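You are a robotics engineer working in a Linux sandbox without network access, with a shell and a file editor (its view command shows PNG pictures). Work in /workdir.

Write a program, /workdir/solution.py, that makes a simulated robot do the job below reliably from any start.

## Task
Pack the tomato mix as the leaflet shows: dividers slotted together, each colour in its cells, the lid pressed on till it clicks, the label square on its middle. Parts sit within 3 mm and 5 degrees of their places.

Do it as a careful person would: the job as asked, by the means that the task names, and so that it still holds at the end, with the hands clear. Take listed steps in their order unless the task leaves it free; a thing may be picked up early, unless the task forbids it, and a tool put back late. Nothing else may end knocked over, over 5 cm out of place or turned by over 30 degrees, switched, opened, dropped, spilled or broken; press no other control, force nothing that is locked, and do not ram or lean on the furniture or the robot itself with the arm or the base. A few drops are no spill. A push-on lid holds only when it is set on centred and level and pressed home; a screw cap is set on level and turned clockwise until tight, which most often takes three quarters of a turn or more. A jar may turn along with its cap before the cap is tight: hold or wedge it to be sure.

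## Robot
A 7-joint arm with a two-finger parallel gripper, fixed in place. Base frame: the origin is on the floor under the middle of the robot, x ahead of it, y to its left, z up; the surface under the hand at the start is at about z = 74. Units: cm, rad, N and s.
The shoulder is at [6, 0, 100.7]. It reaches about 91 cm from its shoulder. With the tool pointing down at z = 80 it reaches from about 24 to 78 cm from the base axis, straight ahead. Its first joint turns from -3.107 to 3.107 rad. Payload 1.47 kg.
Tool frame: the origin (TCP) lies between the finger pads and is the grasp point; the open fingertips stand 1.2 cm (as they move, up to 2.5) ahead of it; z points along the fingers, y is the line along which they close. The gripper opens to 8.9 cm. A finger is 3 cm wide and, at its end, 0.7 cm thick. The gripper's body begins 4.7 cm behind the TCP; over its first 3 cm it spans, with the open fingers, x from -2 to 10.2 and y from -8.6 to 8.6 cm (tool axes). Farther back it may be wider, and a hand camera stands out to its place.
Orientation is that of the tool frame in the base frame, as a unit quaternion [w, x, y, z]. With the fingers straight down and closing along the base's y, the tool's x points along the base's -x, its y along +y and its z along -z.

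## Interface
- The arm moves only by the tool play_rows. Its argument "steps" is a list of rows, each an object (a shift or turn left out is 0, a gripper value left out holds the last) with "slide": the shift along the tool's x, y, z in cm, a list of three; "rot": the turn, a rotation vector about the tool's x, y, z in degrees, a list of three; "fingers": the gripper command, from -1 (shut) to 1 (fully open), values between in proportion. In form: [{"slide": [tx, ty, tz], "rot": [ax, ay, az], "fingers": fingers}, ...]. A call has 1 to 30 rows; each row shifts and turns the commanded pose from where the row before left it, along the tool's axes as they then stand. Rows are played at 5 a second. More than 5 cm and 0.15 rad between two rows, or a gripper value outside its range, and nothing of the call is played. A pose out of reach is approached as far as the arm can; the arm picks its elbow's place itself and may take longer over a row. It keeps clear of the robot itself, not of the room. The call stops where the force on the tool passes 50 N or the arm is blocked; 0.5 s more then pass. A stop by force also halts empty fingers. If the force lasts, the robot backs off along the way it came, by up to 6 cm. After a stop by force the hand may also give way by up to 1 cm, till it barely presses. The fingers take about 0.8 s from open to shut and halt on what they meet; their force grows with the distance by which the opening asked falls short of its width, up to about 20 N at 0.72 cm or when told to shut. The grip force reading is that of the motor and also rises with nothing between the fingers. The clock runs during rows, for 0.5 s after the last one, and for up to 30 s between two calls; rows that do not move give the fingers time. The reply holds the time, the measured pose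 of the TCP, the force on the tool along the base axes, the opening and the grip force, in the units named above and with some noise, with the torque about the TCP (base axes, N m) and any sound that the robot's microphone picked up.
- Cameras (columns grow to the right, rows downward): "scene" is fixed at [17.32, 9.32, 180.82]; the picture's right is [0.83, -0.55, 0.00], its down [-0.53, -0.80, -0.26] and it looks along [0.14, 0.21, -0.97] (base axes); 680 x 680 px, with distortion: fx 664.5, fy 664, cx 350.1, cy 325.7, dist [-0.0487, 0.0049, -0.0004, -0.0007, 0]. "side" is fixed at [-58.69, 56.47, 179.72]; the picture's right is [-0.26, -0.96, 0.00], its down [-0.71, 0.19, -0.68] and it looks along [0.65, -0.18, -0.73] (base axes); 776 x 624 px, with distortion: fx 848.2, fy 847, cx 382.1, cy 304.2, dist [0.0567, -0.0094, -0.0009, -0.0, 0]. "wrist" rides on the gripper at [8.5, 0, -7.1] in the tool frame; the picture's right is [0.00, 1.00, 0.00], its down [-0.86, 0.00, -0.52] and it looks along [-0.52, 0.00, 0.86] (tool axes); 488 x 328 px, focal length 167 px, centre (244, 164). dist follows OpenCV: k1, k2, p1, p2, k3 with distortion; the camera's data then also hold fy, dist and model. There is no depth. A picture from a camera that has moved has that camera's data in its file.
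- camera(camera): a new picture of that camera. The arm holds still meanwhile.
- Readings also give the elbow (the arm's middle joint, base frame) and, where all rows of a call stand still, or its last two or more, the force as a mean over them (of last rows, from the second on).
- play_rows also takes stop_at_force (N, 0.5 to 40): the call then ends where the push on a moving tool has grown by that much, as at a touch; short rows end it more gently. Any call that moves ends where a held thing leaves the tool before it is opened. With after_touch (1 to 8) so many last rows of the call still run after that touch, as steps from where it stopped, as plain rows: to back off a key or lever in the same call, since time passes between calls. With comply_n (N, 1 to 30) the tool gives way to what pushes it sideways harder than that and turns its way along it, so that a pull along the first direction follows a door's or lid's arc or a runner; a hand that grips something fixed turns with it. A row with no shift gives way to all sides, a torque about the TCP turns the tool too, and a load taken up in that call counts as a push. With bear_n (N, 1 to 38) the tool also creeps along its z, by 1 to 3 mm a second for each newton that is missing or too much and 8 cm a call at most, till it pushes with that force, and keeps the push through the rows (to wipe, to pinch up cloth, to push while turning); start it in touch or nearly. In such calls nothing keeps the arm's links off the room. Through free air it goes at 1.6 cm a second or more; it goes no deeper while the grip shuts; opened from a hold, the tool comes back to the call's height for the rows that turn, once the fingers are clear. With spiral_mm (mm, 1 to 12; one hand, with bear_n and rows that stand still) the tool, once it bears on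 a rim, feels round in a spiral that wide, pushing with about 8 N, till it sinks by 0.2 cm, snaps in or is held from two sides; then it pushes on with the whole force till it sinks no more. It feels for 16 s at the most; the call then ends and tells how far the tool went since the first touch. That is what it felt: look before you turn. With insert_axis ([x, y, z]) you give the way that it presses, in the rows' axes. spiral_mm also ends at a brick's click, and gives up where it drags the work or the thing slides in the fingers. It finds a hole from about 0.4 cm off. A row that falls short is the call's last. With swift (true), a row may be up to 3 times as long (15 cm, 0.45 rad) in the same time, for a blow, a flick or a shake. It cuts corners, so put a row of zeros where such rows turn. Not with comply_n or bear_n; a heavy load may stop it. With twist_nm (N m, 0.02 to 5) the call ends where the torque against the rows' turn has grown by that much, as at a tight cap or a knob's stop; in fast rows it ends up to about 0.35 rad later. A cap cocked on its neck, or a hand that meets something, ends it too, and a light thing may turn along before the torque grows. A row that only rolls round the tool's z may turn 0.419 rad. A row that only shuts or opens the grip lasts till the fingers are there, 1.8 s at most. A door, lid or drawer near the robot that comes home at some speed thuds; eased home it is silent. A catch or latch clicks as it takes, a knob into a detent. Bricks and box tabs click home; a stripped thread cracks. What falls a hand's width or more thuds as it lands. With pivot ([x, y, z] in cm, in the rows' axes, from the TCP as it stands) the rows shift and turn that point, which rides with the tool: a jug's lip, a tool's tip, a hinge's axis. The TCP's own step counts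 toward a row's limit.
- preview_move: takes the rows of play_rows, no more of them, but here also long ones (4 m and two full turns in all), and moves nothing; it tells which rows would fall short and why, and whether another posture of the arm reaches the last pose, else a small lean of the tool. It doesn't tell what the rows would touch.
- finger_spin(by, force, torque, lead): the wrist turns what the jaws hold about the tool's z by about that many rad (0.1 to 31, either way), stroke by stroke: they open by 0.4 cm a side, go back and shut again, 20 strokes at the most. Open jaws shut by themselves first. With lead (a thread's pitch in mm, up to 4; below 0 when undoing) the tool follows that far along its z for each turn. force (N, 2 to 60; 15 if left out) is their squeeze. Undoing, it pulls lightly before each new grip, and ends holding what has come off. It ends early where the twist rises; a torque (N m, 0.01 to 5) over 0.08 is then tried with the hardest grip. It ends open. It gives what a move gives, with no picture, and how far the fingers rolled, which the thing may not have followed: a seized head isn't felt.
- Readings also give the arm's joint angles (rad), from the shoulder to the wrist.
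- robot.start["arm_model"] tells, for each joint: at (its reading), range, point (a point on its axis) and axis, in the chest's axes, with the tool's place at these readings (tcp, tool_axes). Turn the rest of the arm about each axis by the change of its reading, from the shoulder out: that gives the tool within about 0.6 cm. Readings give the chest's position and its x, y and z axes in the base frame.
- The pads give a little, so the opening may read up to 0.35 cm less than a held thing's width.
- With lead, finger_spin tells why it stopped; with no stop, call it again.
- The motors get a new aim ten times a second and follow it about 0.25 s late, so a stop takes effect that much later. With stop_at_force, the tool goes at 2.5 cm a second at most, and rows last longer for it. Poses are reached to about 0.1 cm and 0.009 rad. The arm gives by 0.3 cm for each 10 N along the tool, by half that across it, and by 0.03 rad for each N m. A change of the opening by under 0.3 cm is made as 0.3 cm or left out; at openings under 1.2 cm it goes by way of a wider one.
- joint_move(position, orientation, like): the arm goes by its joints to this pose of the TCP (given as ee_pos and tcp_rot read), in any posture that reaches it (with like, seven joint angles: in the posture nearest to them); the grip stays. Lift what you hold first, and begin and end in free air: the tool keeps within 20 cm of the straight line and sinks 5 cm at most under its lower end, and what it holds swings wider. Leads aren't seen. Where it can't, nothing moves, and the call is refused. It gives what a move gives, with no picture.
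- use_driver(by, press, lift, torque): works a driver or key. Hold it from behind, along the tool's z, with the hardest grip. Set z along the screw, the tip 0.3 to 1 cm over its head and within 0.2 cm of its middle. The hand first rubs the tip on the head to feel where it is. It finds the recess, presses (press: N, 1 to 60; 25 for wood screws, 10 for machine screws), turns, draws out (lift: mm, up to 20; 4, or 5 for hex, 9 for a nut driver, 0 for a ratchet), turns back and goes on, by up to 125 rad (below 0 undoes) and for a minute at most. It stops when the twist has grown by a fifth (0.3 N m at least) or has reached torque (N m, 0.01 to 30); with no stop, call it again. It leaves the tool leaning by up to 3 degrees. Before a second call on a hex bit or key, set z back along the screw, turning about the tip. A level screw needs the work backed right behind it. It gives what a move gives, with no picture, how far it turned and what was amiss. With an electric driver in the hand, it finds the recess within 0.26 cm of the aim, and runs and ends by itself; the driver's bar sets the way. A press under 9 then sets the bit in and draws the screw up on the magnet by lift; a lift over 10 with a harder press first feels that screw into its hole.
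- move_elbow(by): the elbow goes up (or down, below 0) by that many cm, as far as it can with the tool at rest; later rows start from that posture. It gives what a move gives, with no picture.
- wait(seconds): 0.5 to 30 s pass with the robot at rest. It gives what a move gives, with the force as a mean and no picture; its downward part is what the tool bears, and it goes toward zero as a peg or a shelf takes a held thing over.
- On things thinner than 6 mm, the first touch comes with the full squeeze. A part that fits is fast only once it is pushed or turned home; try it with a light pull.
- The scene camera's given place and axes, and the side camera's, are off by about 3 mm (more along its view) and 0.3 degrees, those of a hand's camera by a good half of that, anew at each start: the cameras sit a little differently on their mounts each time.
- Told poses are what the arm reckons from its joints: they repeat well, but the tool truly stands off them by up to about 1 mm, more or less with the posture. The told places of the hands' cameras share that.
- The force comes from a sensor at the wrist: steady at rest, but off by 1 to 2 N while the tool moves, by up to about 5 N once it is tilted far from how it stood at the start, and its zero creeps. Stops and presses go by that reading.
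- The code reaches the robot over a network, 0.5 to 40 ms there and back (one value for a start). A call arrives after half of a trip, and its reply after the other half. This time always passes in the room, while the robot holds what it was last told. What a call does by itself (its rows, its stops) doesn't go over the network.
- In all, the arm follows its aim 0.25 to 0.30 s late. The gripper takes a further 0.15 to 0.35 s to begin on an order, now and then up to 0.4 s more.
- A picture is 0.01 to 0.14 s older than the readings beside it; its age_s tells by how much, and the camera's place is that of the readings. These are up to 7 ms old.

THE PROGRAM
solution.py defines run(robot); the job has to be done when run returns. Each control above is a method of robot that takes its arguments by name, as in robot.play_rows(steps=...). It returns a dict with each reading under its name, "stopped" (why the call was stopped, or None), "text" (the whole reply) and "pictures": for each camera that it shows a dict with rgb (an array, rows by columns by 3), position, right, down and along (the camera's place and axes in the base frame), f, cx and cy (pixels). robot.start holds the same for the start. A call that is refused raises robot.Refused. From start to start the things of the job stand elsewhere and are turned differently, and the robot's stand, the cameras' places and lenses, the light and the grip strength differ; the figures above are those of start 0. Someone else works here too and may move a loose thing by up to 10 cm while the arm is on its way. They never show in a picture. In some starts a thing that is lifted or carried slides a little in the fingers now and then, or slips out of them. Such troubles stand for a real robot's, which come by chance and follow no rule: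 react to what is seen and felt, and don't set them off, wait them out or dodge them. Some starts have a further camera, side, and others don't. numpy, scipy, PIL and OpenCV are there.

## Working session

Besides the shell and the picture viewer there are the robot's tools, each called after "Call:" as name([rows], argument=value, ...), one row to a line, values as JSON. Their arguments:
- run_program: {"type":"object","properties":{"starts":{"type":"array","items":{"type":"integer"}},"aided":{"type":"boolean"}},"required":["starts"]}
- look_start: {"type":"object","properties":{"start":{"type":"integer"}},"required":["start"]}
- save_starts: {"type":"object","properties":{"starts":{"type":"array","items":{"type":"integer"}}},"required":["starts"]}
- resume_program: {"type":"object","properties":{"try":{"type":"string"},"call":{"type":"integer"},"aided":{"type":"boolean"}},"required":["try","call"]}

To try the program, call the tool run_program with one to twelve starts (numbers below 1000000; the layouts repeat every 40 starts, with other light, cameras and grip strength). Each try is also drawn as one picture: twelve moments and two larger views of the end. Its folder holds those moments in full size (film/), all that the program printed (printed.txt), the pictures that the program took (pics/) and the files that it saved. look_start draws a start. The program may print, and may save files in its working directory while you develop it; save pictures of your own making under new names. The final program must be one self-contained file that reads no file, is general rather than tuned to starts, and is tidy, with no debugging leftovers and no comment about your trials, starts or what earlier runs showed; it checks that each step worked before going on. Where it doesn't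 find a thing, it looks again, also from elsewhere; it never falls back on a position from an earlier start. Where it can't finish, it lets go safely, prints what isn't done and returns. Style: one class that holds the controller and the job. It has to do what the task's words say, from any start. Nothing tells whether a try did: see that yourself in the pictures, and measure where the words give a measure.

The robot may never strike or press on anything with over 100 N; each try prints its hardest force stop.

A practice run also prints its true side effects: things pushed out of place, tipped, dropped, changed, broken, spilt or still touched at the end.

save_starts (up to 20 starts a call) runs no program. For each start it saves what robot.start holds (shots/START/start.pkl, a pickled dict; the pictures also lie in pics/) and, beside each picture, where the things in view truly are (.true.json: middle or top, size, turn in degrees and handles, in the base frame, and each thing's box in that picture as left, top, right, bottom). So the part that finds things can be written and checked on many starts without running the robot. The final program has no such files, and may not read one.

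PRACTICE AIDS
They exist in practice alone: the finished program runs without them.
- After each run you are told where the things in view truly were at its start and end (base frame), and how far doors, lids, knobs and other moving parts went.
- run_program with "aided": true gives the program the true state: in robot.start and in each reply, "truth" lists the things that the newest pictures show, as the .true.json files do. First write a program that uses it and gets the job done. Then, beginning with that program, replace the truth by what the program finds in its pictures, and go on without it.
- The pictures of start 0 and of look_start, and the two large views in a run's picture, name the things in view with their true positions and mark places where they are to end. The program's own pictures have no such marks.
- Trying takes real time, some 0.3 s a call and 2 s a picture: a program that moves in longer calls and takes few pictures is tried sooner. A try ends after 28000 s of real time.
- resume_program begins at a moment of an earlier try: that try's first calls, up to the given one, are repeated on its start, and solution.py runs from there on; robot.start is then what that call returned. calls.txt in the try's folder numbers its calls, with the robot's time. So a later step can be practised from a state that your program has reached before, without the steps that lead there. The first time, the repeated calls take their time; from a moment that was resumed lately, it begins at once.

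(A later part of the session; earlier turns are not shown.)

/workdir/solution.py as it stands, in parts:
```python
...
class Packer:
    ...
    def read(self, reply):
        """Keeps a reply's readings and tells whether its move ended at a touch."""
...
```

```bash
cd /workdir && sed -n 1400,1670p solution.py
```

```text
        options = product((0, 10, 20, 30, 38, 45, 50), (0, 2, 4), (0, 10, 20, 28, 35))
        for lean, offset, skew in sorted(options, key=lambda o: o[0] / 10 + 0.8 * o[1] + (o[2] / 10) ** 2):
            way, slope = heading + inward * np.radians(skew), np.sin(np.radians(lean))
            R = tilt @ hand(way, unit(way) * np.radians(lean))
            tips = place + tilt @ (slope * unit(way) - offset * unit(heading) + UP * 1.1 * (1 + slope))
            p = tips - R[:, 2] * self.tip(BOSS)
            if self.reaches(p + UP * 3.5, R, 0.4):
                return p, R, 6.8 + 2.1 * min(1, skew / 25), lean <= 20 and not (offset or skew)
        raise RuntimeError('it is out of reach')

    def check_held_lid(self, pic):
        """Measures how far the lid has slid along the fingers. It may also have sunk in them."""
        place, heading = self.held()
        slides, axes = corners(np.linspace(-7, 7, 281), (0,), np.linspace(0, -0.9, 7)), turn(UP * heading)
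        merit = self.lid_merit([pic], min(1.0, self.opening / BOSS))
        match = merit(place + slides @ axes.T, np.tile(axes, (len(slides), 1, 1)))
        shift = slides[np.argmax(match - np.abs(slides) @ [0.02, 0, 0.03]), 0]
        if abs(shift) > 0.45:
            self.hold(place + unit(heading) * shift, heading)
        return abs(shift)

    def lift_lid(self, place, heading, tilt=LEVEL):
        """Picks the lid up and tells whether the grip is square enough to press it on with."""
        heading = self.easy(place, heading)
        p, R, width, square = self.lid_grip(place, heading, tilt)
        squeeze = 4.45 if width < 7 else 4.7
        self.pinch(p, R, width, squeeze, (squeeze + 0.03, 6.5))
        self.trail.append(place)
        self.hold(place, heading, (place + (self.aim[0] - place) @ tilt, tilt.T @ R))
        self.go(self.aim[0] + UP * 1.5, self.carrying(place + UP * 3 - unit(self.azimuth(place)), heading), step=1.0)
        return self.check_held_lid(self.look()) < 1.5 and square

    def retrieve_lid(self):
        """Takes up a lid that has fallen and lies on something, and tells whether there was one."""
        found = self.trail and self.search(self.fit_fallen_lid, [self.on_punnet(8, 5, 0), self.on_punnet(0, 0, 0)])
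        if not found or found[0][2] < TABLE + 0.3:
            return False
        R = found[1] * [1, -1, -1]
        heading = unhand(R)[0]
        self.lift_lid(found[0], heading, R @ hand(heading).T)
        return True

    def rest_lid(self):
        """Lays the held lid across the punnet, from where it can be taken square."""
        heading = self.easy(self.on_punnet(0, 0, 0), self.punnet[2] + QUARTER)
        self.go(self.carrying(self.on_punnet(0, 0, RIM + 2), heading), step=3.0)
        self.lower(self.aim[0][2] - 3, force=2.5, step=0.3)
        self.lid_rest = (self.on_punnet(0, 0, RIM), heading)
        self.release(OPEN)

    def take_lid(self):
        """Takes the lid. One that is only just in reach is rested across the punnet and taken anew."""
        def spot(pic, near, radius):
            self.hide_lookalikes(pic)
            return self.spot_lid(pic, near, radius, TABLE, np.radians(np.arange(0, 180, 4)))

        def viewpoint(place, heading):
            near = apart(place, self.shoulder) < 68
            return self.pointing_at(place, 18.0, self.easy(place, heading) if near else self.azimuth(place))

        if self.lid_rest is None:
            square = (not self.retrieve_lid()
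                      and self.lift_lid(*self.find(spot, viewpoint, self.fit_lid, (LID[0] + 3, LID[1] + 3))[1:]))
            place, heading = self.held()
            right, back = self.from_punnet(place)
            self.go(self.carrying(at_height(place, RIM + 2.2) - 2 * unit(self.azimuth(place)), heading),
                    self.carrying(self.on_punnet(0.8 * right, 0.35 * back, RIM + 2.2), heading), step=3.0)
            if square:
                return
            self.rest_lid()
        place, heading = self.lid_rest
        self.travel(at_height(place, RIM + 13), hand(heading), width=OPEN)
        self.lid_rest = None
        found = self.fit_lid(self.look(), place, heading)
        if found is None:
            raise RuntimeError('it is not seen on the punnet')
        self.lift_lid(*found)

    def close_punnet(self):
        """Lowers the lid where its wall goes down deepest over the rim, then presses till it clicks."""
        self.take_lid()
        heading = self.easy(self.on_punnet(0, 0, 0), self.punnet[2])
        self.go(self.carrying(self.on_punnet(0, 0, RIM + 2), heading), step=3.0)
        pic = self.look()
        self.follow_punnet(pic)
        self.check_held_lid(pic)
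        heading += wrap(self.punnet[2] - heading, np.pi)

        def feel(right, back):
            self.go(at_height(self.aim[0], self.aim[0][2] + RIM + 0.5 - self.held()[0][2]),
                    self.carrying(self.on_punnet(right, back, RIM + 0.5), heading), step=1.0)
            if not self.lower(self.aim[0][2] - 2, force=3.0):
                self.release(6.8)
                raise RuntimeError('it is not in the fingers')
            return self.held()[0][2]

        self.sounds, heights = '', {}
        for offset in ((0, 0), (0.25, 0), (-0.25, 0), (0, 0.2), (0, -0.2), (0.5, 0), (-0.5, 0)):
            heights[offset] = feel(*offset)
            if heights[offset] < RIM - 0.3:
                break
        else:
            feel(*min(heights, key=heights.get))
        self.go(self.aim[0] - UP * 2, step=0.1, touch=22)
        if 'snap' not in self.sounds:
            self.rise(2.5, step=1.0)
            self.rest_lid()
            raise RuntimeError('it does not click')
        self.release(6.8)
        self.rise(6.0)

    # ---------------------------------------------------------------- the label

    def label_grip(self, hinge, heading):
        """A sideways pinch of the label's free end: the pose, a pose before it and its posture."""
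        best = (np.inf,)
        for skew, pitch in np.radians([(0, 20), (0, 10), (0, 30), (10, 15), (20, 10), (30, 10)]):
            R = sideways(heading + skew * np.sign(wrap(self.azimuth(hinge) - heading)), pitch)
            p = hinge - R[:, 2] * (TIP + 0.25 + TIP_HALF * np.sin(skew))
            before = p - 5 * unit(heading) + 8 * UP
            toward = self.azimuth(p - R[:, 2] * 27)
            for elbow, forearm in product((0, 0.4, 0.8, 1.2, -0.4), (0, 1.2, -1.2)):
                seed = [toward - elbow / 2, 0.4, elbow, 1.7, forearm, 0.6, -QUARTER - forearm]
                q = self.inverse(p + 0.7 * unit(toward), R, seed)
                posture = None if q is None else self.inverse(before, R, q)
                if posture is None:
                    continue
                joints = self.forward(posture)[2]
                links = np.r_[np.linspace(joints[1], joints[3], 6), np.linspace(joints[3], joints[5], 6)]
                cost = (max(abs(elbow), 3 * elbow - 1.6) + 2 * np.abs(posture - q).max()
                        + max(0, 15 - min(apart(point, MAST) for point in links))
                        + 2 * max(0, TABLE + 8.5 - self.forward(q)[2][5, 2])
                        + 3 * max(0, 0.35 - abs(q[5])) + 2 * max(0, np.abs(q[[4, 6]]).max() - 2.3))
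                if cost < best[0]:
                    best = (cost, p, R, before, posture)
            if best[0] < 3:
                break
        if len(best) == 1:
            raise RuntimeError('it is out of reach')
        return best[1:]

    def take_label(self):
        """Pinches the label's free end and peels it off. Notes the hinge at which its held part
        bends and that part's axes, both in the tool's frame."""
        def spot(pic, near, radius):
            return self.spot_label(pic, near, radius, DISPENSED, self.punnet[2] + np.radians(np.arange(-70, 71, 7)))

        def viewpoint(place, _):
            return self.pointing_at(place, 9.0, self.azimuth(place))

        _, place, heading = self.find(spot, viewpoint, self.fit_label, (7, 5))
        way = unit(heading + QUARTER)
        hinge = place - HINGE * way + UP * 0.05
        p, R, before, posture = self.label_grip(hinge, heading + QUARTER)
        self.go(self.aim[0] + 6 * (UP - unit(self.azimuth(place))), width=2.8)
        self.swing(before, R, posture)
        found = spot(self.look(), place, 12)
        if found is None or apart(found[0], place) > 1.0:
            raise RuntimeError('it is no longer where it was')
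        self.go((p - R[:, 2] * 2.5, R), step=2.0)
        self.go((p, R), step=0.6)
        self.jaws(0.0)
        dipped = turn(unit(heading) * np.arcsin(R[2, 2])) @ turn(UP * heading)
        self.label = R.T @ (hinge - p), R.T @ dipped
        for degrees in (1.5, 3.0, 5.0):
            roll = turn(way * np.radians(degrees))
            self.go((hinge + UP * 0.04 * degrees + roll @ (p - hinge), roll @ R), step=0.3)
        self.go((p + 2 * UP - 0.5 * way, R), step=0.5)
        self.go(before + 4 * UP, step=2.0)
        if spot(self.look(), place, 2) is not None:
            self.label = None
            raise RuntimeError('it stayed on the dispenser')

    def lay_label(self, hinge, axes):
        """Lays the label's free part on the lid, rolls the held part down and slips the fingers off it."""
        def pose(back, height, pitch, width=0.0):
            R = turn(UP * self.punnet[2]) @ turn([-np.radians(pitch), 0, 0]) @ axes.T
            return self.on_punnet(right, back - HINGE - CREEP, CLOSED + height) - R @ hinge + R[:, 1] * width / 2, R

        right = 0.0
        self.swing(*pose(0, 11, 90))
        self.go(pose(1.6, 3, 65))
        self.go(pose(0.65, 1.8, 65), pose(0.1, 0.8, 70), step=0.6)
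        pic = self.look()
        off, (rim, share) = self.fit_bent_label(pic), self.fit_punnet([pic], self.punnet)
        if off is not None and share > 0.3:
            right = 0.8 * (self.from_punnet(at_height(rim, 0))[0] - off[0])
        self.go(pose(0.1, 0.8, 70), step=0.3)
        self.go(pose(0, 0.2, 90), pose(0, 0.2, 100), step=0.6)
        self.go(pose(0, 0.0, 100), step=0.1)
        self.label = None
        for width in (0.6, 1.2, 1.8):
            self.go(pose(0, 0.1, 100, width), width=width)
        self.go(pose(0, -0.25, 100, 1.8), step=0.15)
        self.go(pose(0, 0.2, 100, 1.8), pose(-1.6, 0.2, 100, 1.8), step=0.3)
        self.rise(3.0, step=1.0)

    def view_lid(self):
        """Measures the shut punnet from both ends. Gives the (x, y, heading) of the label on it, or None."""
        pics = []
        for twist in (0, np.pi):
            self.travel(self.on_punnet(0, 0, CLOSED + 10), hand(self.punnet[2] + twist), width=OPEN)
            pics.append(self.look())
        self.follow_punnet(*pics)
        middle, headings, views = self.on_punnet(0, 0, CLOSED), self.punnet[2] + np.radians(np.arange(-28, 29, 7)), []
        for pic in pics:
            found = self.spot_label(pic, middle, 4, CLOSED, headings)
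            found = found and self.fit_label(pic, *found)
            if found:
                views.append([*found[0][:2], found[1]])
        return np.mean(views, 0) if views else None

    def stick_label(self):
        """Lays the label on, presses it down and tells whether it sits square on the lid's middle."""
        if self.label is None and (self.view_lid() is None or not self.tries):
            self.take_label()
        if self.label is not None:
            self.lay_label(*self.label)
        self.jaws(0.0)
        for back in (1.4, 0.0, -1.4):
            self.go((self.on_punnet(0, back, CLOSED + TIP + 0.8), hand(self.punnet[2])), step=2.0)
            self.lower(CLOSED + TIP - 0.8, force=5.0)
            self.rise(0.8)
        label = self.view_lid()
        if label is None:
            raise RuntimeError('it is not seen on the lid')
        return bool(apart(label, self.punnet) < 0.35 and abs(label[2] - self.punnet[2]) < np.radians(5))

    # ---------------------------------------------------------------- the job

    def attempt(self, name, step):
        """Runs a step till it works, with a fresh look at the table after each mishap.
        A step returns False for a fault that no further try can mend."""
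        self.trail = []
        for self.tries in range(12):
            try:
                if self.punnet is None:
                    self.find_punnet()
                return step() is not False
            except (RuntimeError, self.robot.Refused) as mishap:
                print(f'{name}: {mishap}')
            self.overview = None
            try:
                self.let_go()
            except (RuntimeError, self.robot.Refused) as mishap:
                print(f'letting go: {mishap}')
        return False

    def run(self):
        steps = [('long divider', partial(self.set_divider, LONG, 0.0))]
        steps += [(f'short divider {k + 1}', partial(self.set_divider, SHORT, PITCH * (k - 1))) for k in range(3)]
        steps += [(f'{colour} tomato in row {row + 1}', partial(self.pack_tomato, row, column))
                  for row, colours in enumerate(PLAN) for column, colour in enumerate(colours)]
        steps += [('lid', self.close_punnet), ('label square on the lid', self.stick_label)]
        for k, (name, step) in enumerate(steps):
            if not self.attempt(name, step):
                print('Not done:', ', '.join(name for name, _ in steps[k:]))
                return
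        print('The tomato mix is packed.')


def run(robot):
    Packer(robot).run()
```

View /workdir/ends081.png

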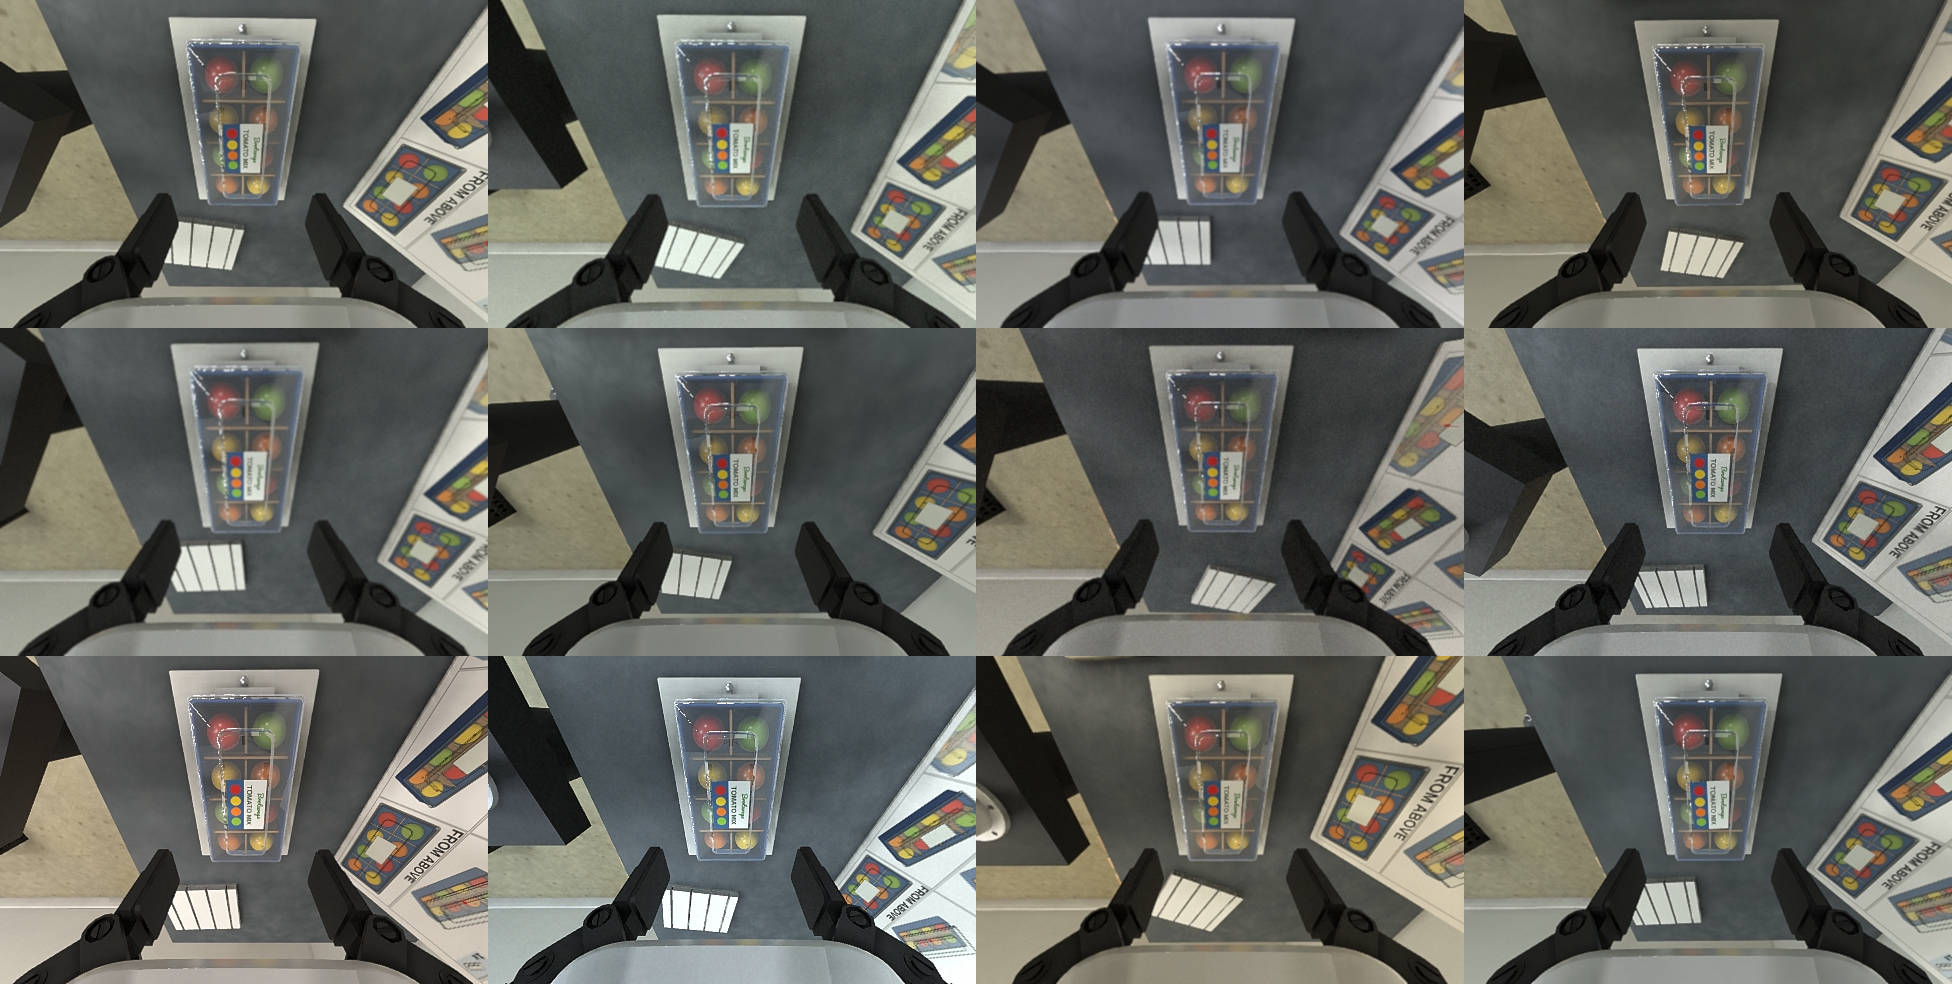

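```bash
cd /workdir && python3 - <<'EOF'
import ast,re
src=open('solution.py').read()
t=ast.parse(src)
names=[n.name for n in ast.walk(t) if isinstance(n,ast.FunctionDef)]
consts=[x.id for n in t.body if isinstance(n,ast.Assign) for tg in n.targets for x in ast.walk(tg) if isinstance(x,ast.Name)]
for n in set(names+consts):
    if len(re.findall(r'\b'+n+r'\b',src))<2: print('unused',n)
print(re.findall(r'truth|open\(|pickle|\.save|imwrite|time\.sleep|start ?\d+',src))
EOF
grep -il "thud" runs/081_start*/calls.txt runs/081_start*/printed.txt; head -5 runs/081_start144/calls.txt
```

```text
unused __init__
[]
1 2.8 s joint_move
2 3.9 s wait
3 3.9 s camera
4 6.8 s joint_move
5 7.8 s wait
```

Call:
run_program(starts=[152,153,154,155,156,157,158,159,160,161,162,163], aided=false)

```text
start 152: the program ran to its end; ended at 449 s after 335 calls; force stops 0; side effects: none; picture: runs/082_start152/film.png
truly, at the start (base frame, cm): long divider middle [65.0, 10.9, 76.1], turned -68.0 degrees; short divider middle [53.9, 6.4, 76.1], turned -68.0 degrees; short divider middle [57.6, 7.9, 76.1], turned -68.0 degrees; short divider middle [61.3, 9.4, 76.1], turned -68.0 degrees; cocktail tomato middle [36.7, 53.7, 76.0], turned -129.0 degrees; cocktail tomato middle [40.1, 68.5, 76.0], turned -82.0 degrees; cocktail tomato middle [27.2, 52.7, 76.0], turned -35.0 degrees; cocktail tomato middle [41.1, 59.0, 76.0], turned 12.0 degrees; cocktail tomato middle [45.4, 64.2, 76.0], turned 59.0 degrees; cocktail tomato middle [31.5, 58.0, 76.0], turned 106.0 degrees; cocktail tomato middle [35.8, 63.3, 76.0], turned 153.0 degrees; cocktail tomato middle [32.4, 48.4, 76.0], turned -160.0 degrees; tomato label middle [15.5, 66.9, 81.0], turned -54.0 degrees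; domed lid middle [67.8, 25.1, 75.0], turned -44.0 degrees; divider rack middle [59.4, 8.6, 74.7], turned -68.0 degrees; cell punnet middle [44.5, 33.9, 76.6], turned -45.0 degrees
truly, at the end (base frame, cm): long divider middle [44.7, 34.1, 76.5], turned -45.0 degrees; short divider middle [41.2, 37.5, 76.5], turned 45.0 degrees; short divider middle [48.1, 30.7, 76.5], turned 45.0 degrees; short divider middle [44.7, 34.1, 76.5], turned 45.0 degrees; cocktail tomato middle [37.9, 37.5, 76.6], turned -141.0 degrees; cocktail tomato middle [51.4, 30.5, 76.6], turned -94.0 degrees; cocktail tomato middle [44.7, 30.6, 76.6], turned -66.0 degrees; cocktail tomato middle [48.1, 27.3, 76.6], turned 0.0 degrees; cocktail tomato middle [41.3, 41.0, 76.6], turned 43.0 degrees; cocktail tomato middle [44.6, 37.5, 76.6], turned 77.0 degrees; cocktail tomato middle [48.1, 34.1, 76.6], turned 132.0 degrees; cocktail tomato middle [41.3, 34.1, 76.6], turned -169.0 degrees; tomato label middle [44.6, 34.1, 80.0], turned -45.0 degrees; domed lid middle [44.6, 34.1, 79.0], turned -45.0 degrees; cell punnet middle [44.6, 34.1, 76.6], turned -45.0 degrees; pulp tray middle [36.3, 58.5, 74.7], turned -39.0 degrees
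The tomato mix is packed.

start 153: the program ran to its end; ended at 532 s after 384 calls; force stops 0; side effects: none; picture: runs/082_start153/film.png
truly, at the start (base frame, cm): long divider middle [46.2, -29.5, 76.1], turned -94.0 degrees; short divider middle [34.3, -28.6, 76.1], turned -94.0 degrees; short divider middle [38.3, -28.9, 76.1], turned -94.0 degrees; short divider middle [42.2, -29.2, 76.1], turned -94.0 degrees; cocktail tomato middle [46.7, 22.4, 76.0], turned 173.0 degrees; cocktail tomato middle [61.0, 27.4, 76.0], turned -140.0 degrees; cocktail tomato middle [40.8, 30.0, 76.0], turned -93.0 degrees; cocktail tomato middle [53.4, 21.5, 76.0], turned -46.0 degrees; cocktail tomato middle [60.2, 20.6, 76.0], turned 1.0 degrees; cocktail tomato middle [47.5, 29.1, 76.0], turned 48.0 degrees; cocktail tomato middle [54.3, 28.2, 76.0], turned 95.0 degrees; cocktail tomato middle [39.9, 23.3, 76.0], turned 142.0 degrees; tomato label middle [42.5, 45.8, 81.0], turned -108.0 degrees; domed lid middle [65.6, -27.6, 75.0], turned -166.0 degrees; cell punnet middle [50.5, 2.5, 76.6], turned -90.0 degrees; divider rack middle [40.2, -29.1, 74.7], turned -94.0 degrees
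truly, at the end (base frame, cm): long divider middle [50.6, 2.7, 76.5], turned 90.0 degrees; short divider middle [50.6, 7.5, 76.5], turned 0.0 degrees; short divider middle [50.7, 2.6, 76.5], turned 0.0 degrees; short divider middle [50.6, -2.2, 76.5], turned 0.0 degrees; cocktail tomato middle [48.4, 9.8, 76.6], turned 144.0 degrees; cocktail tomato middle [53.0, -4.5, 76.6], turned -169.0 degrees; cocktail tomato middle [53.1, 9.7, 76.6], turned -139.0 degrees; cocktail tomato middle [48.2, -4.6, 76.6], turned -76.0 degrees; cocktail tomato middle [48.3, 0.2, 76.6], turned -21.0 degrees; cocktail tomato middle [53.1, 4.9, 76.6], turned 10.0 degrees; cocktail tomato middle [53.1, 0.2, 76.6], turned 68.0 degrees; cocktail tomato middle [48.3, 4.9, 76.6], turned 111.0 degrees; tomato label middle [50.6, 2.6, 80.0], turned -90.0 degrees; domed lid middle [50.7, 2.6, 79.0], turned -90.0 degrees; cell punnet middle [50.7, 2.6, 76.6], turned -90.0 degrees; pulp tray middle [50.5, 25.3, 74.7], turned -97.0 degrees
short divider 1: it slipped out of the fingers
The tomato mix is packed.

start 154: the program ran to its end; ended at 474 s after 349 calls; force stops 0; side effects: none; picture: runs/082_start154/film.png
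truly, at the start (base frame, cm): long divider middle [69.2, 14.3, 76.1], turned -47.0 degrees; short divider middle [60.4, 6.2, 76.1], turned -47.0 degrees; short divider middle [63.3, 8.9, 76.1], turned -47.0 degrees; short divider middle [66.3, 11.6, 76.1], turned -47.0 degrees; cocktail tomato middle [34.7, 44.6, 76.0], turned -123.0 degrees; cocktail tomato middle [36.6, 59.7, 76.0], turned -76.0 degrees; cocktail tomato middle [25.3, 42.7, 76.0], turned -29.0 degrees; cocktail tomato middle [38.5, 50.3, 76.0], turned 18.0 degrees; cocktail tomato middle [42.2, 55.9, 76.0], turned 65.0 degrees; cocktail tomato middle [29.1, 48.3, 76.0], turned 112.0 degrees; cocktail tomato middle [32.8, 54.0, 76.0], turned 159.0 degrees; cocktail tomato middle [31.0, 38.9, 76.0], turned -154.0 degrees; tomato label middle [16.6, 58.0, 81.0], turned -41.0 degrees; domed lid middle [87.8, 23.9, 75.0], turned 168.0 degrees; divider rack middle [64.8, 10.2, 74.7], turned -47.0 degrees; cell punnet middle [51.6, 34.0, 76.6], turned -45.0 degrees
truly, at the end (base frame, cm): long divider middle [51.6, 34.1, 76.5], turned -45.0 degrees; short divider middle [48.3, 37.5, 76.5], turned 45.0 degrees; short divider middle [51.6, 34.1, 76.5], turned 45.0 degrees; short divider middle [55.1, 30.7, 76.5], turned 45.0 degrees; cocktail tomato middle [44.9, 37.5, 76.6], turned -132.0 degrees; cocktail tomato middle [58.5, 30.6, 76.6], turned -101.0 degrees; cocktail tomato middle [48.3, 40.8, 76.6], turned -51.0 degrees; cocktail tomato middle [55.1, 27.3, 76.6], turned 13.0 degrees; cocktail tomato middle [51.7, 30.7, 76.6], turned 49.0 degrees; cocktail tomato middle [51.7, 37.5, 76.6], turned 90.0 degrees; cocktail tomato middle [55.1, 34.1, 76.6], turned 142.0 degrees; cocktail tomato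 middle [48.3, 34.1, 76.6], turned -173.0 degrees; tomato label middle [51.6, 34.1, 80.0], turned -45.0 degrees; domed lid middle [51.7, 34.1, 79.0], turned 135.0 degrees; cell punnet middle [51.7, 34.1, 76.6], turned -45.0 degrees; pulp tray middle [33.8, 49.3, 74.7], turned -33.0 degrees
The tomato mix is packed.

start 155: the program ran to its end; ended at 448 s after 335 calls; force stops 0; side effects: none; picture: runs/082_start155/film.png
truly, at the start (base frame, cm): long divider middle [66.7, 11.1, 76.1], turned -66.0 degrees; short divider middle [55.8, 6.2, 76.1], turned -66.0 degrees; short divider middle [59.4, 7.8, 76.1], turned -66.0 degrees; short divider middle [63.1, 9.5, 76.1], turned -66.0 degrees; cocktail tomato middle [27.7, 45.8, 76.0], turned -133.0 degrees; cocktail tomato middle [32.1, 60.3, 76.0], turned -86.0 degrees; cocktail tomato middle [18.1, 45.5, 76.0], turned -39.0 degrees; cocktail tomato middle [32.4, 50.7, 76.0], turned 8.0 degrees; cocktail tomato middle [37.0, 55.7, 76.0], turned 55.0 degrees; cocktail tomato middle [22.7, 50.4, 76.0], turned 102.0 degrees; cocktail tomato middle [27.4, 55.4, 76.0], turned 149.0 degrees; cocktail tomato middle [23.0, 40.8, 76.0], turned -164.0 degrees; tomato label middle [14.2, 64.8, 81.0], turned -79.0 degrees; domed lid middle [73.2, 28.6, 75.0], turned -25.0 degrees; cell punnet middle [44.5, 33.9, 76.6], turned -45.0 degrees; divider rack middle [61.2, 8.6, 74.7], turned -66.0 degrees
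truly, at the end (base frame, cm): long divider middle [44.5, 34.0, 76.5], turned -45.0 degrees; short divider middle [41.1, 37.5, 76.5], turned 45.0 degrees; short divider middle [44.5, 34.0, 76.5], turned 45.0 degrees; short divider middle [47.9, 30.6, 76.5], turned 45.0 degrees; cocktail tomato middle [37.7, 37.5, 76.6], turned -154.0 degrees; cocktail tomato middle [51.3, 30.7, 76.6], turned -105.0 degrees; cocktail tomato middle [41.2, 40.8, 76.6], turned -62.0 degrees; cocktail tomato middle [48.0, 27.3, 76.6], turned -10.0 degrees; cocktail tomato middle [44.5, 30.7, 76.6], turned 44.0 degrees; cocktail tomato middle [44.6, 37.4, 76.6], turned 81.0 degrees; cocktail tomato middle [47.9, 34.0, 76.6], turned 122.0 degrees; cocktail tomato middle [41.2, 34.0, 76.6], turned 174.0 degrees; tomato label middle [44.5, 33.8, 80.0], turned -45.0 degrees; domed lid middle [44.5, 34.0, 79.0], turned -45.0 degrees; cell punnet middle [44.5, 34.0, 76.6], turned -45.0 degrees; pulp tray middle [27.6, 50.6, 74.7], turned -43.0 degrees
The tomato mix is packed.

start 156: the program ran to its end; ended at 476 s after 343 calls; force stops 0; side effects: none; picture: runs/082_start156/film.png
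truly, at the start (base frame, cm): long divider middle [56.3, 8.6, 76.1], turned -48.0 degrees; short divider middle [47.4, 0.6, 76.1], turned -48.0 degrees; short divider middle [50.3, 3.3, 76.1], turned -48.0 degrees; short divider middle [53.3, 6.0, 76.1], turned -48.0 degrees; cocktail tomato middle [14.9, 45.3, 76.0], turned -133.0 degrees; cocktail tomato middle [19.3, 59.8, 76.0], turned -86.0 degrees; cocktail tomato middle [5.2, 45.0, 76.0], turned -39.0 degrees; cocktail tomato middle [19.5, 50.2, 76.0], turned 8.0 degrees; cocktail tomato middle [24.2, 55.1, 76.0], turned 55.0 degrees; cocktail tomato middle [9.9, 49.9, 76.0], turned 102.0 degrees; cocktail tomato middle [14.6, 54.9, 76.0], turned 149.0 degrees; cocktail tomato middle [10.2, 40.3, 76.0], turned -164.0 degrees; tomato label middle [3.2, 57.1, 81.0], turned -22.0 degrees; domed lid middle [68.4, 21.4, 75.0], turned -33.0 degrees; cell punnet middle [37.5, 33.9, 76.6], turned -45.0 degrees; divider rack middle [51.8, 4.6, 74.7], turned -48.0 degrees
truly, at the end (base frame, cm): long divider middle [37.4, 34.1, 76.5], turned 135.0 degrees; short divider middle [34.0, 37.6, 76.5], turned 45.0 degrees; short divider middle [37.4, 34.1, 76.5], turned 45.0 degrees; short divider middle [40.9, 30.7, 76.5], turned 45.0 degrees; cocktail tomato middle [30.7, 37.5, 76.6], turned -173.0 degrees; cocktail tomato middle [44.1, 30.8, 76.6], turned -120.0 degrees; cocktail tomato middle [34.1, 40.9, 76.6], turned -88.0 degrees; cocktail tomato middle [40.8, 27.3, 76.6], turned -28.0 degrees; cocktail tomato middle [37.4, 30.8, 76.6], turned 27.0 degrees; cocktail tomato middle [37.4, 37.6, 76.6], turned 61.0 degrees; cocktail tomato middle [40.8, 34.1, 76.6], turned 117.0 degrees; cocktail tomato middle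 [34.1, 34.2, 76.6], turned 152.0 degrees; tomato label middle [37.5, 34.1, 80.0], turned -45.0 degrees; domed lid middle [37.4, 34.1, 79.0], turned 135.0 degrees; cell punnet middle [37.4, 34.1, 76.6], turned -45.0 degrees; leaflet middle [54.6, 57.7, 87.3], turned -51.0 degrees
The tomato mix is packed.

start 157: the program ran to its end; ended at 456 s after 338 calls; force stops 0; side effects: none; picture: runs/082_start157/film.png
truly, at the start (base frame, cm): long divider middle [42.5, -33.7, 76.1], turned -106.0 degrees; short divider middle [31.0, -30.3, 76.1], turned -106.0 degrees; short divider middle [34.8, -31.4, 76.1], turned -106.0 degrees; short divider middle [38.7, -32.5, 76.1], turned -106.0 degrees; cocktail tomato middle [47.7, 11.9, 76.0], turned -176.0 degrees; cocktail tomato middle [60.7, 19.7, 76.0], turned -129.0 degrees; cocktail tomato middle [40.4, 18.1, 76.0], turned -82.0 degrees; cocktail tomato middle [54.5, 12.4, 76.0], turned -35.0 degrees; cocktail tomato middle [61.2, 13.0, 76.0], turned 12.0 degrees; cocktail tomato middle [47.2, 18.7, 76.0], turned 59.0 degrees; cocktail tomato middle [53.9, 19.2, 76.0], turned 106.0 degrees; cocktail tomato middle [40.9, 11.4, 76.0], turned 153.0 degrees; tomato label middle [55.7, 31.3, 81.0], turned -56.0 degrees; domed lid middle [58.0, -36.9, 75.0], turned -96.0 degrees; cell punnet middle [45.5, -7.5, 76.6], turned -90.0 degrees; pulp tray middle [50.8, 15.5, 74.7], turned -86.0 degrees
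truly, at the end (base frame, cm): long divider middle [45.5, -7.4, 76.5], turned -90.0 degrees; short divider middle [45.5, -2.6, 76.5], turned 0.0 degrees; short divider middle [45.5, -7.4, 76.5], turned 0.0 degrees; short divider middle [45.5, -12.3, 76.5], turned 0.0 degrees; cocktail tomato middle [43.2, -0.3, 76.6], turned 172.0 degrees; cocktail tomato middle [47.9, -14.6, 76.6], turned -140.0 degrees; cocktail tomato middle [48.0, -0.3, 76.6], turned -108.0 degrees; cocktail tomato middle [43.1, -14.6, 76.6], turned -47.0 degrees; cocktail tomato middle [43.2, -9.8, 76.6], turned 2.0 degrees; cocktail tomato middle [47.9, -5.0, 76.6], turned 35.0 degrees; cocktail tomato middle [48.0, -9.9, 76.6], turned 82.0 degrees; cocktail tomato middle [43.2, -5.0, 76.6], turned 139.0 degrees; tomato label middle [45.5, -7.3, 80.0], turned -90.0 degrees; domed lid middle [45.5, -7.4, 79.0], turned -90.0 degrees; cell punnet middle [45.5, -7.4, 76.6], turned -90.0 degrees; pulp tray middle [50.8, 15.5, 74.7], turned -86.0 degrees
The tomato mix is packed.

start 158: the program ran to its end; ended at 455 s after 335 calls; force stops 0; side effects: none; picture: runs/082_start158/film.png
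truly, at the start (base frame, cm): long divider middle [58.7, 22.3, 76.1], turned -72.0 degrees; short divider middle [47.3, 18.7, 76.1], turned -72.0 degrees; short divider middle [51.1, 19.9, 76.1], turned -72.0 degrees; short divider middle [54.9, 21.1, 76.1], turned -72.0 degrees; cocktail tomato middle [20.9, 60.1, 76.0], turned -131.0 degrees; cocktail tomato middle [24.8, 74.8, 76.0], turned -84.0 degrees; cocktail tomato middle [11.3, 59.4, 76.0], turned -37.0 degrees; cocktail tomato middle [25.4, 65.2, 76.0], turned 10.0 degrees; cocktail tomato middle [29.9, 70.3, 76.0], turned 57.0 degrees; cocktail tomato middle [15.8, 64.5, 76.0], turned 104.0 degrees; cocktail tomato middle [20.3, 69.7, 76.0], turned 151.0 degrees; cocktail tomato middle [16.4, 54.9, 76.0], turned -162.0 degrees; tomato label middle [13.0, 77.5, 81.0], turned -43.0 degrees; domed lid middle [66.9, 35.5, 75.0], turned -49.0 degrees
truly, at the end (base frame, cm): long divider middle [34.2, 44.5, 76.5], turned -45.0 degrees; short divider middle [30.7, 48.0, 76.5], turned -135.0 degrees; short divider middle [37.6, 41.2, 76.5], turned -135.0 degrees; short divider middle [34.2, 44.6, 76.5], turned -135.0 degrees; cocktail tomato middle [27.4, 47.9, 76.6], turned -167.0 degrees; cocktail tomato middle [40.9, 41.0, 76.6], turned -115.0 degrees; cocktail tomato middle [30.8, 51.4, 76.6], turned -75.0 degrees; cocktail tomato middle [37.5, 37.8, 76.6], turned -23.0 degrees; cocktail tomato middle [34.3, 41.1, 76.6], turned 33.0 degrees; cocktail tomato middle [34.1, 47.9, 76.6], turned 69.0 degrees; cocktail tomato middle [37.5, 44.5, 76.6], turned 117.0 degrees; cocktail tomato middle [30.8, 44.6, 76.6], turned 160.0 degrees; tomato label middle [34.0, 44.7, 80.0], turned -45.0 degrees;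 domed lid middle [34.1, 44.6, 79.0], turned 135.0 degrees; cell punnet middle [34.1, 44.6, 76.6], turned -45.0 degrees; pulp tray middle [20.6, 64.9, 74.7], turned -41.0 degrees
The tomato mix is packed.

start 159: the program ran to its end; ended at 456 s after 343 calls; force stops 0; side effects: none; picture: runs/082_start159/film.png
truly, at the start (base frame, cm): long divider middle [59.7, 11.9, 76.1], turned -33.0 degrees; short divider middle [53.1, 1.9, 76.1], turned -33.0 degrees; short divider middle [55.3, 5.3, 76.1], turned -33.0 degrees; short divider middle [57.5, 8.6, 76.1], turned -33.0 degrees; cocktail tomato middle [24.4, 41.8, 76.0], turned -127.0 degrees; cocktail tomato middle [27.3, 56.8, 76.0], turned -80.0 degrees; cocktail tomato middle [14.9, 40.5, 76.0], turned -33.0 degrees; cocktail tomato middle [28.6, 47.2, 76.0], turned 14.0 degrees; cocktail tomato middle [32.7, 52.6, 76.0], turned 61.0 degrees; cocktail tomato middle [19.0, 46.0, 76.0], turned 108.0 degrees; cocktail tomato middle [23.2, 51.4, 76.0], turned 155.0 degrees; cocktail tomato middle [20.3, 36.4, 76.0], turned -158.0 degrees; tomato label middle [6.9, 56.5, 81.0], turned -68.0 degrees; domed lid middle [75.3, 17.1, 75.0], turned 159.0 degrees; pulp tray middle [23.8, 46.6, 74.7], turned -37.0 degrees; cell punnet middle [41.0, 30.4, 76.6], turned -45.0 degrees
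truly, at the end (base frame, cm): long divider middle [41.1, 30.5, 76.5], turned -45.0 degrees; short divider middle [37.7, 33.9, 76.5], turned 45.0 degrees; short divider middle [41.1, 30.5, 76.5], turned 45.0 degrees; short divider middle [44.5, 27.1, 76.5], turned 45.0 degrees; cocktail tomato middle [34.3, 33.9, 76.6], turned -148.0 degrees; cocktail tomato middle [47.8, 27.0, 76.6], turned -103.0 degrees; cocktail tomato middle [37.8, 37.3, 76.6], turned -60.0 degrees; cocktail tomato middle [44.5, 23.8, 76.6], turned -6.0 degrees; cocktail tomato middle [41.1, 27.1, 76.6], turned 46.0 degrees; cocktail tomato middle [41.2, 33.9, 76.6], turned 82.0 degrees; cocktail tomato middle [44.4, 30.6, 76.6], turned 126.0 degrees; cocktail tomato middle [37.8, 30.6, 76.6], turned 179.0 degrees; tomato label middle [41.0, 30.4, 80.0], turned -45.0 degrees; domed lid middle [41.1, 30.5, 79.0], turned 135.0 degrees; cell punnet middle [41.1, 30.5, 76.6], turned -45.0 degrees; pulp tray middle [23.8, 46.6, 74.7], turned -37.0 degrees
The tomato mix is packed.

start 160: the program ran to its end; ended at 601 s after 421 calls; force stops 0; side effects: none; picture: runs/082_start160/film.png
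truly, at the start (base frame, cm): long divider middle [56.3, 10.7, 76.1], turned -56.0 degrees; short divider middle [46.3, 4.0, 76.1], turned -56.0 degrees; short divider middle [49.7, 6.3, 76.1], turned -56.0 degrees; short divider middle [53.0, 8.5, 76.1], turned -56.0 degrees; cocktail tomato middle [20.3, 42.6, 76.0], turned -126.0 degrees; cocktail tomato middle [22.9, 57.6, 76.0], turned -79.0 degrees; cocktail tomato middle [10.8, 41.2, 76.0], turned -32.0 degrees; cocktail tomato middle [24.3, 48.1, 76.0], turned 15.0 degrees; cocktail tomato middle [28.4, 53.6, 76.0], turned 62.0 degrees; cocktail tomato middle [14.8, 46.6, 76.0], turned 109.0 degrees; cocktail tomato middle [18.9, 52.1, 76.0], turned 156.0 degrees; cocktail tomato middle [16.3, 37.1, 76.0], turned -157.0 degrees; tomato label middle [5.4, 62.8, 81.0], turned -64.0 degrees; domed lid middle [69.4, 31.2, 75.0], turned 141.0 degrees; divider rack middle [51.3, 7.4, 74.7], turned -56.0 degrees; cell punnet middle [37.5, 33.9, 76.6], turned -45.0 degrees
truly, at the end (base frame, cm): long divider middle [37.5, 34.1, 76.5], turned 135.0 degrees; short divider middle [34.0, 37.6, 76.5], turned 45.0 degrees; short divider middle [37.5, 34.2, 76.5], turned 45.0 degrees; short divider middle [41.0, 30.7, 76.5], turned 45.0 degrees; cocktail tomato middle [30.7, 37.6, 76.6], turned -153.0 degrees; cocktail tomato middle [44.2, 30.7, 76.6], turned -103.0 degrees; cocktail tomato middle [34.0, 40.9, 76.6], turned -66.0 degrees; cocktail tomato middle [40.8, 27.4, 76.6], turned -17.0 degrees; cocktail tomato middle [37.4, 30.8, 76.6], turned 48.0 degrees; cocktail tomato middle [37.4, 37.5, 76.6], turned 82.0 degrees; cocktail tomato middle [40.8, 34.2, 76.6], turned 120.0 degrees; cocktail tomato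 middle [34.1, 34.1, 76.6], turned 174.0 degrees; tomato label middle [37.5, 34.1, 80.0], turned -45.0 degrees; domed lid middle [37.5, 34.2, 79.0], turned -45.0 degrees; cell punnet middle [37.5, 34.2, 76.6], turned -45.0 degrees; pulp tray middle [19.6, 47.4, 74.7], turned -36.0 degrees
long divider: it slipped out of the fingers
lid: it slipped out of the fingers
The tomato mix is packed.

start 161: the program ran to its end; ended at 441 s after 335 calls; force stops 0; side effects: none; picture: runs/082_start161/film.png
truly, at the start (base frame, cm): long divider middle [67.1, 12.2, 76.1], turned -53.0 degrees; short divider middle [57.5, 5.0, 76.1], turned -53.0 degrees; short divider middle [60.7, 7.4, 76.1], turned -53.0 degrees; short divider middle [63.9, 9.8, 76.1], turned -53.0 degrees; cocktail tomato middle [30.8, 48.7, 76.0], turned -143.0 degrees; cocktail tomato middle [37.6, 62.3, 76.0], turned -96.0 degrees; cocktail tomato middle [21.3, 50.0, 76.0], turned -49.0 degrees; cocktail tomato middle [36.2, 52.7, 76.0], turned -2.0 degrees; cocktail tomato middle [41.7, 56.8, 76.0], turned 45.0 degrees; cocktail tomato middle [26.7, 54.1, 76.0], turned 92.0 degrees; cocktail tomato middle [32.1, 58.2, 76.0], turned 139.0 degrees; cocktail tomato middle [25.3, 44.6, 76.0], turned -174.0 degrees; tomato label middle [25.7, 73.5, 81.0], turned -53.0 degrees; domed lid middle [78.1, 22.5, 75.0], turned 142.0 degrees; pulp tray middle [31.5, 53.4, 74.7], turned -53.0 degrees
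truly, at the end (base frame, cm): long divider middle [48.1, 37.7, 76.5], turned -45.0 degrees; short divider middle [44.7, 41.1, 76.5], turned 45.0 degrees; short divider middle [48.1, 37.7, 76.5], turned 45.0 degrees; short divider middle [51.6, 34.2, 76.5], turned 45.0 degrees; cocktail tomato middle [41.4, 41.1, 76.6], turned -165.0 degrees; cocktail tomato middle [55.0, 34.1, 76.6], turned -113.0 degrees; cocktail tomato middle [44.7, 44.3, 76.6], turned -75.0 degrees; cocktail tomato middle [51.5, 30.8, 76.6], turned -21.0 degrees; cocktail tomato middle [48.2, 34.2, 76.6], turned 34.0 degrees; cocktail tomato middle [48.2, 40.9, 76.6], turned 69.0 degrees; cocktail tomato middle [51.6, 37.5, 76.6], turned 114.0 degrees; cocktail tomato middle [44.9, 37.7, 76.6], turned 162.0 degrees; tomato label middle [48.1, 37.7, 80.0], turned -45.0 degrees; domed lid middle [48.2, 37.6, 79.0], turned 135.0 degrees; cell punnet middle [48.2, 37.6, 76.6], turned -45.0 degrees; pulp tray middle [31.5, 53.4, 74.7], turned -53.0 degrees
The tomato mix is packed.

start 162: the program ran to its end; ended at 452 s after 335 calls; force stops 0; side effects: none; picture: runs/082_start162/film.png
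truly, at the start (base frame, cm): long divider middle [55.8, -23.7, 76.1], turned -121.0 degrees; short divider middle [45.5, -17.5, 76.1], turned -121.0 degrees; short divider middle [48.9, -19.6, 76.1], turned -121.0 degrees; short divider middle [52.4, -21.7, 76.1], turned -121.0 degrees; cocktail tomato middle [53.2, 28.9, 76.0], turned -178.0 degrees; cocktail tomato middle [66.5, 36.2, 76.0], turned -131.0 degrees; cocktail tomato middle [46.1, 35.4, 76.0], turned -84.0 degrees; cocktail tomato middle [59.9, 29.2, 76.0], turned -37.0 degrees; cocktail tomato middle [66.7, 29.4, 76.0], turned 10.0 degrees; cocktail tomato middle [52.9, 35.7, 76.0], turned 57.0 degrees; cocktail tomato middle [59.7, 35.9, 76.0], turned 104.0 degrees; cocktail tomato middle [46.4, 28.6, 76.0], turned 151.0 degrees; tomato label middle [45.3, 51.3, 81.0], turned -89.0 degrees; domed lid middle [70.3, -9.5, 75.0], turned 80.0 degrees; narrow label dispenser middle [51.0, 51.3, 77.6], turned -89.0 degrees; pulp tray middle [56.4, 32.4, 74.7], turned -88.0 degrees
truly, at the end (base frame, cm): long divider middle [55.6, 7.4, 76.5], turned -90.0 degrees; short divider middle [55.6, 12.2, 76.5], turned 180.0 degrees; short divider middle [55.7, 7.4, 76.5], turned -180.0 degrees; short divider middle [55.7, 2.6, 76.5], turned -180.0 degrees; cocktail tomato middle [53.2, 14.6, 76.6], turned 146.0 degrees; cocktail tomato middle [58.0, 0.3, 76.6], turned -162.0 degrees; cocktail tomato middle [58.2, 14.6, 76.6], turned -125.0 degrees; cocktail tomato middle [53.3, 0.2, 76.6], turned -69.0 degrees; cocktail tomato middle [53.3, 4.9, 76.6], turned -16.0 degrees; cocktail tomato middle [58.1, 9.8, 76.6], turned 21.0 degrees; cocktail tomato middle [58.1, 5.0, 76.6], turned 76.0 degrees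; cocktail tomato middle [53.4, 9.7, 76.6], turned 112.0 degrees; tomato label middle [55.6, 7.4, 80.0], turned -90.0 degrees; domed lid middle [55.6, 7.4, 79.0], turned 90.0 degrees; cell punnet middle [55.6, 7.4, 76.6], turned -90.0 degrees; pulp tray middle [56.4, 32.4, 74.7], turned -88.0 degrees
The tomato mix is packed.

start 163: the program ran to its end; ended at 460 s after 352 calls; force stops 0; side effects: none; picture: runs/082_start163/film.png
truly, at the start (base frame, cm): long divider middle [45.4, -33.9, 76.1], turned -82.0 degrees; short divider middle [33.5, -35.6, 76.1], turned -82.0 degrees; short divider middle [37.5, -35.0, 76.1], turned -82.0 degrees; short divider middle [41.4, -34.4, 76.1], turned -82.0 degrees; cocktail tomato middle [43.1, 12.1, 76.0], turned -175.0 degrees; cocktail tomato middle [56.0, 20.1, 76.0], turned -128.0 degrees; cocktail tomato middle [35.7, 18.3, 76.0], turned -81.0 degrees; cocktail tomato middle [49.9, 12.7, 76.0], turned -34.0 degrees; cocktail tomato middle [56.6, 13.3, 76.0], turned 13.0 degrees; cocktail tomato middle [42.5, 18.9, 76.0], turned 60.0 degrees; cocktail tomato middle [49.3, 19.5, 76.0], turned 107.0 degrees; cocktail tomato middle [36.3, 11.5, 76.0], turned 154.0 degrees; tomato label middle [55.0, 29.7, 81.0], turned -70.0 degrees; domed lid middle [58.9, -30.4, 75.0], turned -90.0 degrees; narrow label dispenser middle [60.4, 31.7, 77.6], turned -70.0 degrees; pulp tray middle [46.2, 15.8, 74.7], turned -85.0 degrees
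truly, at the end (base frame, cm): long divider middle [45.6, -7.7, 76.5], turned -90.0 degrees; short divider middle [45.6, -12.5, 76.5], turned 0.0 degrees; short divider middle [45.6, -7.7, 76.5], turned 0.0 degrees; short divider middle [45.6, -2.8, 76.5], turned 0.0 degrees; cocktail tomato middle [43.3, -0.4, 76.6], turned 168.0 degrees; cocktail tomato middle [47.9, -14.9, 76.6], turned -144.0 degrees; cocktail tomato middle [48.0, -0.5, 76.6], turned -107.0 degrees; cocktail tomato middle [43.1, -14.9, 76.6], turned -49.0 degrees; cocktail tomato middle [43.1, -10.1, 76.6], turned 2.0 degrees; cocktail tomato middle [48.0, -5.4, 76.6], turned 37.0 degrees; cocktail tomato middle [48.1, -10.1, 76.6], turned 80.0 degrees; cocktail tomato middle [43.2, -5.2, 76.6], turned 135.0 degrees; tomato label middle [45.4, -7.6, 80.0], turned -90.0 degrees; domed lid middle [45.5, -7.7, 79.0], turned -90.0 degrees; cell punnet middle [45.5, -7.7, 76.6], turned -90.0 degrees; pulp tray middle [46.2, 15.8, 74.7], turned -85.0 degrees
lid: the fingers met something on the way down
The tomato mix is packed.
```

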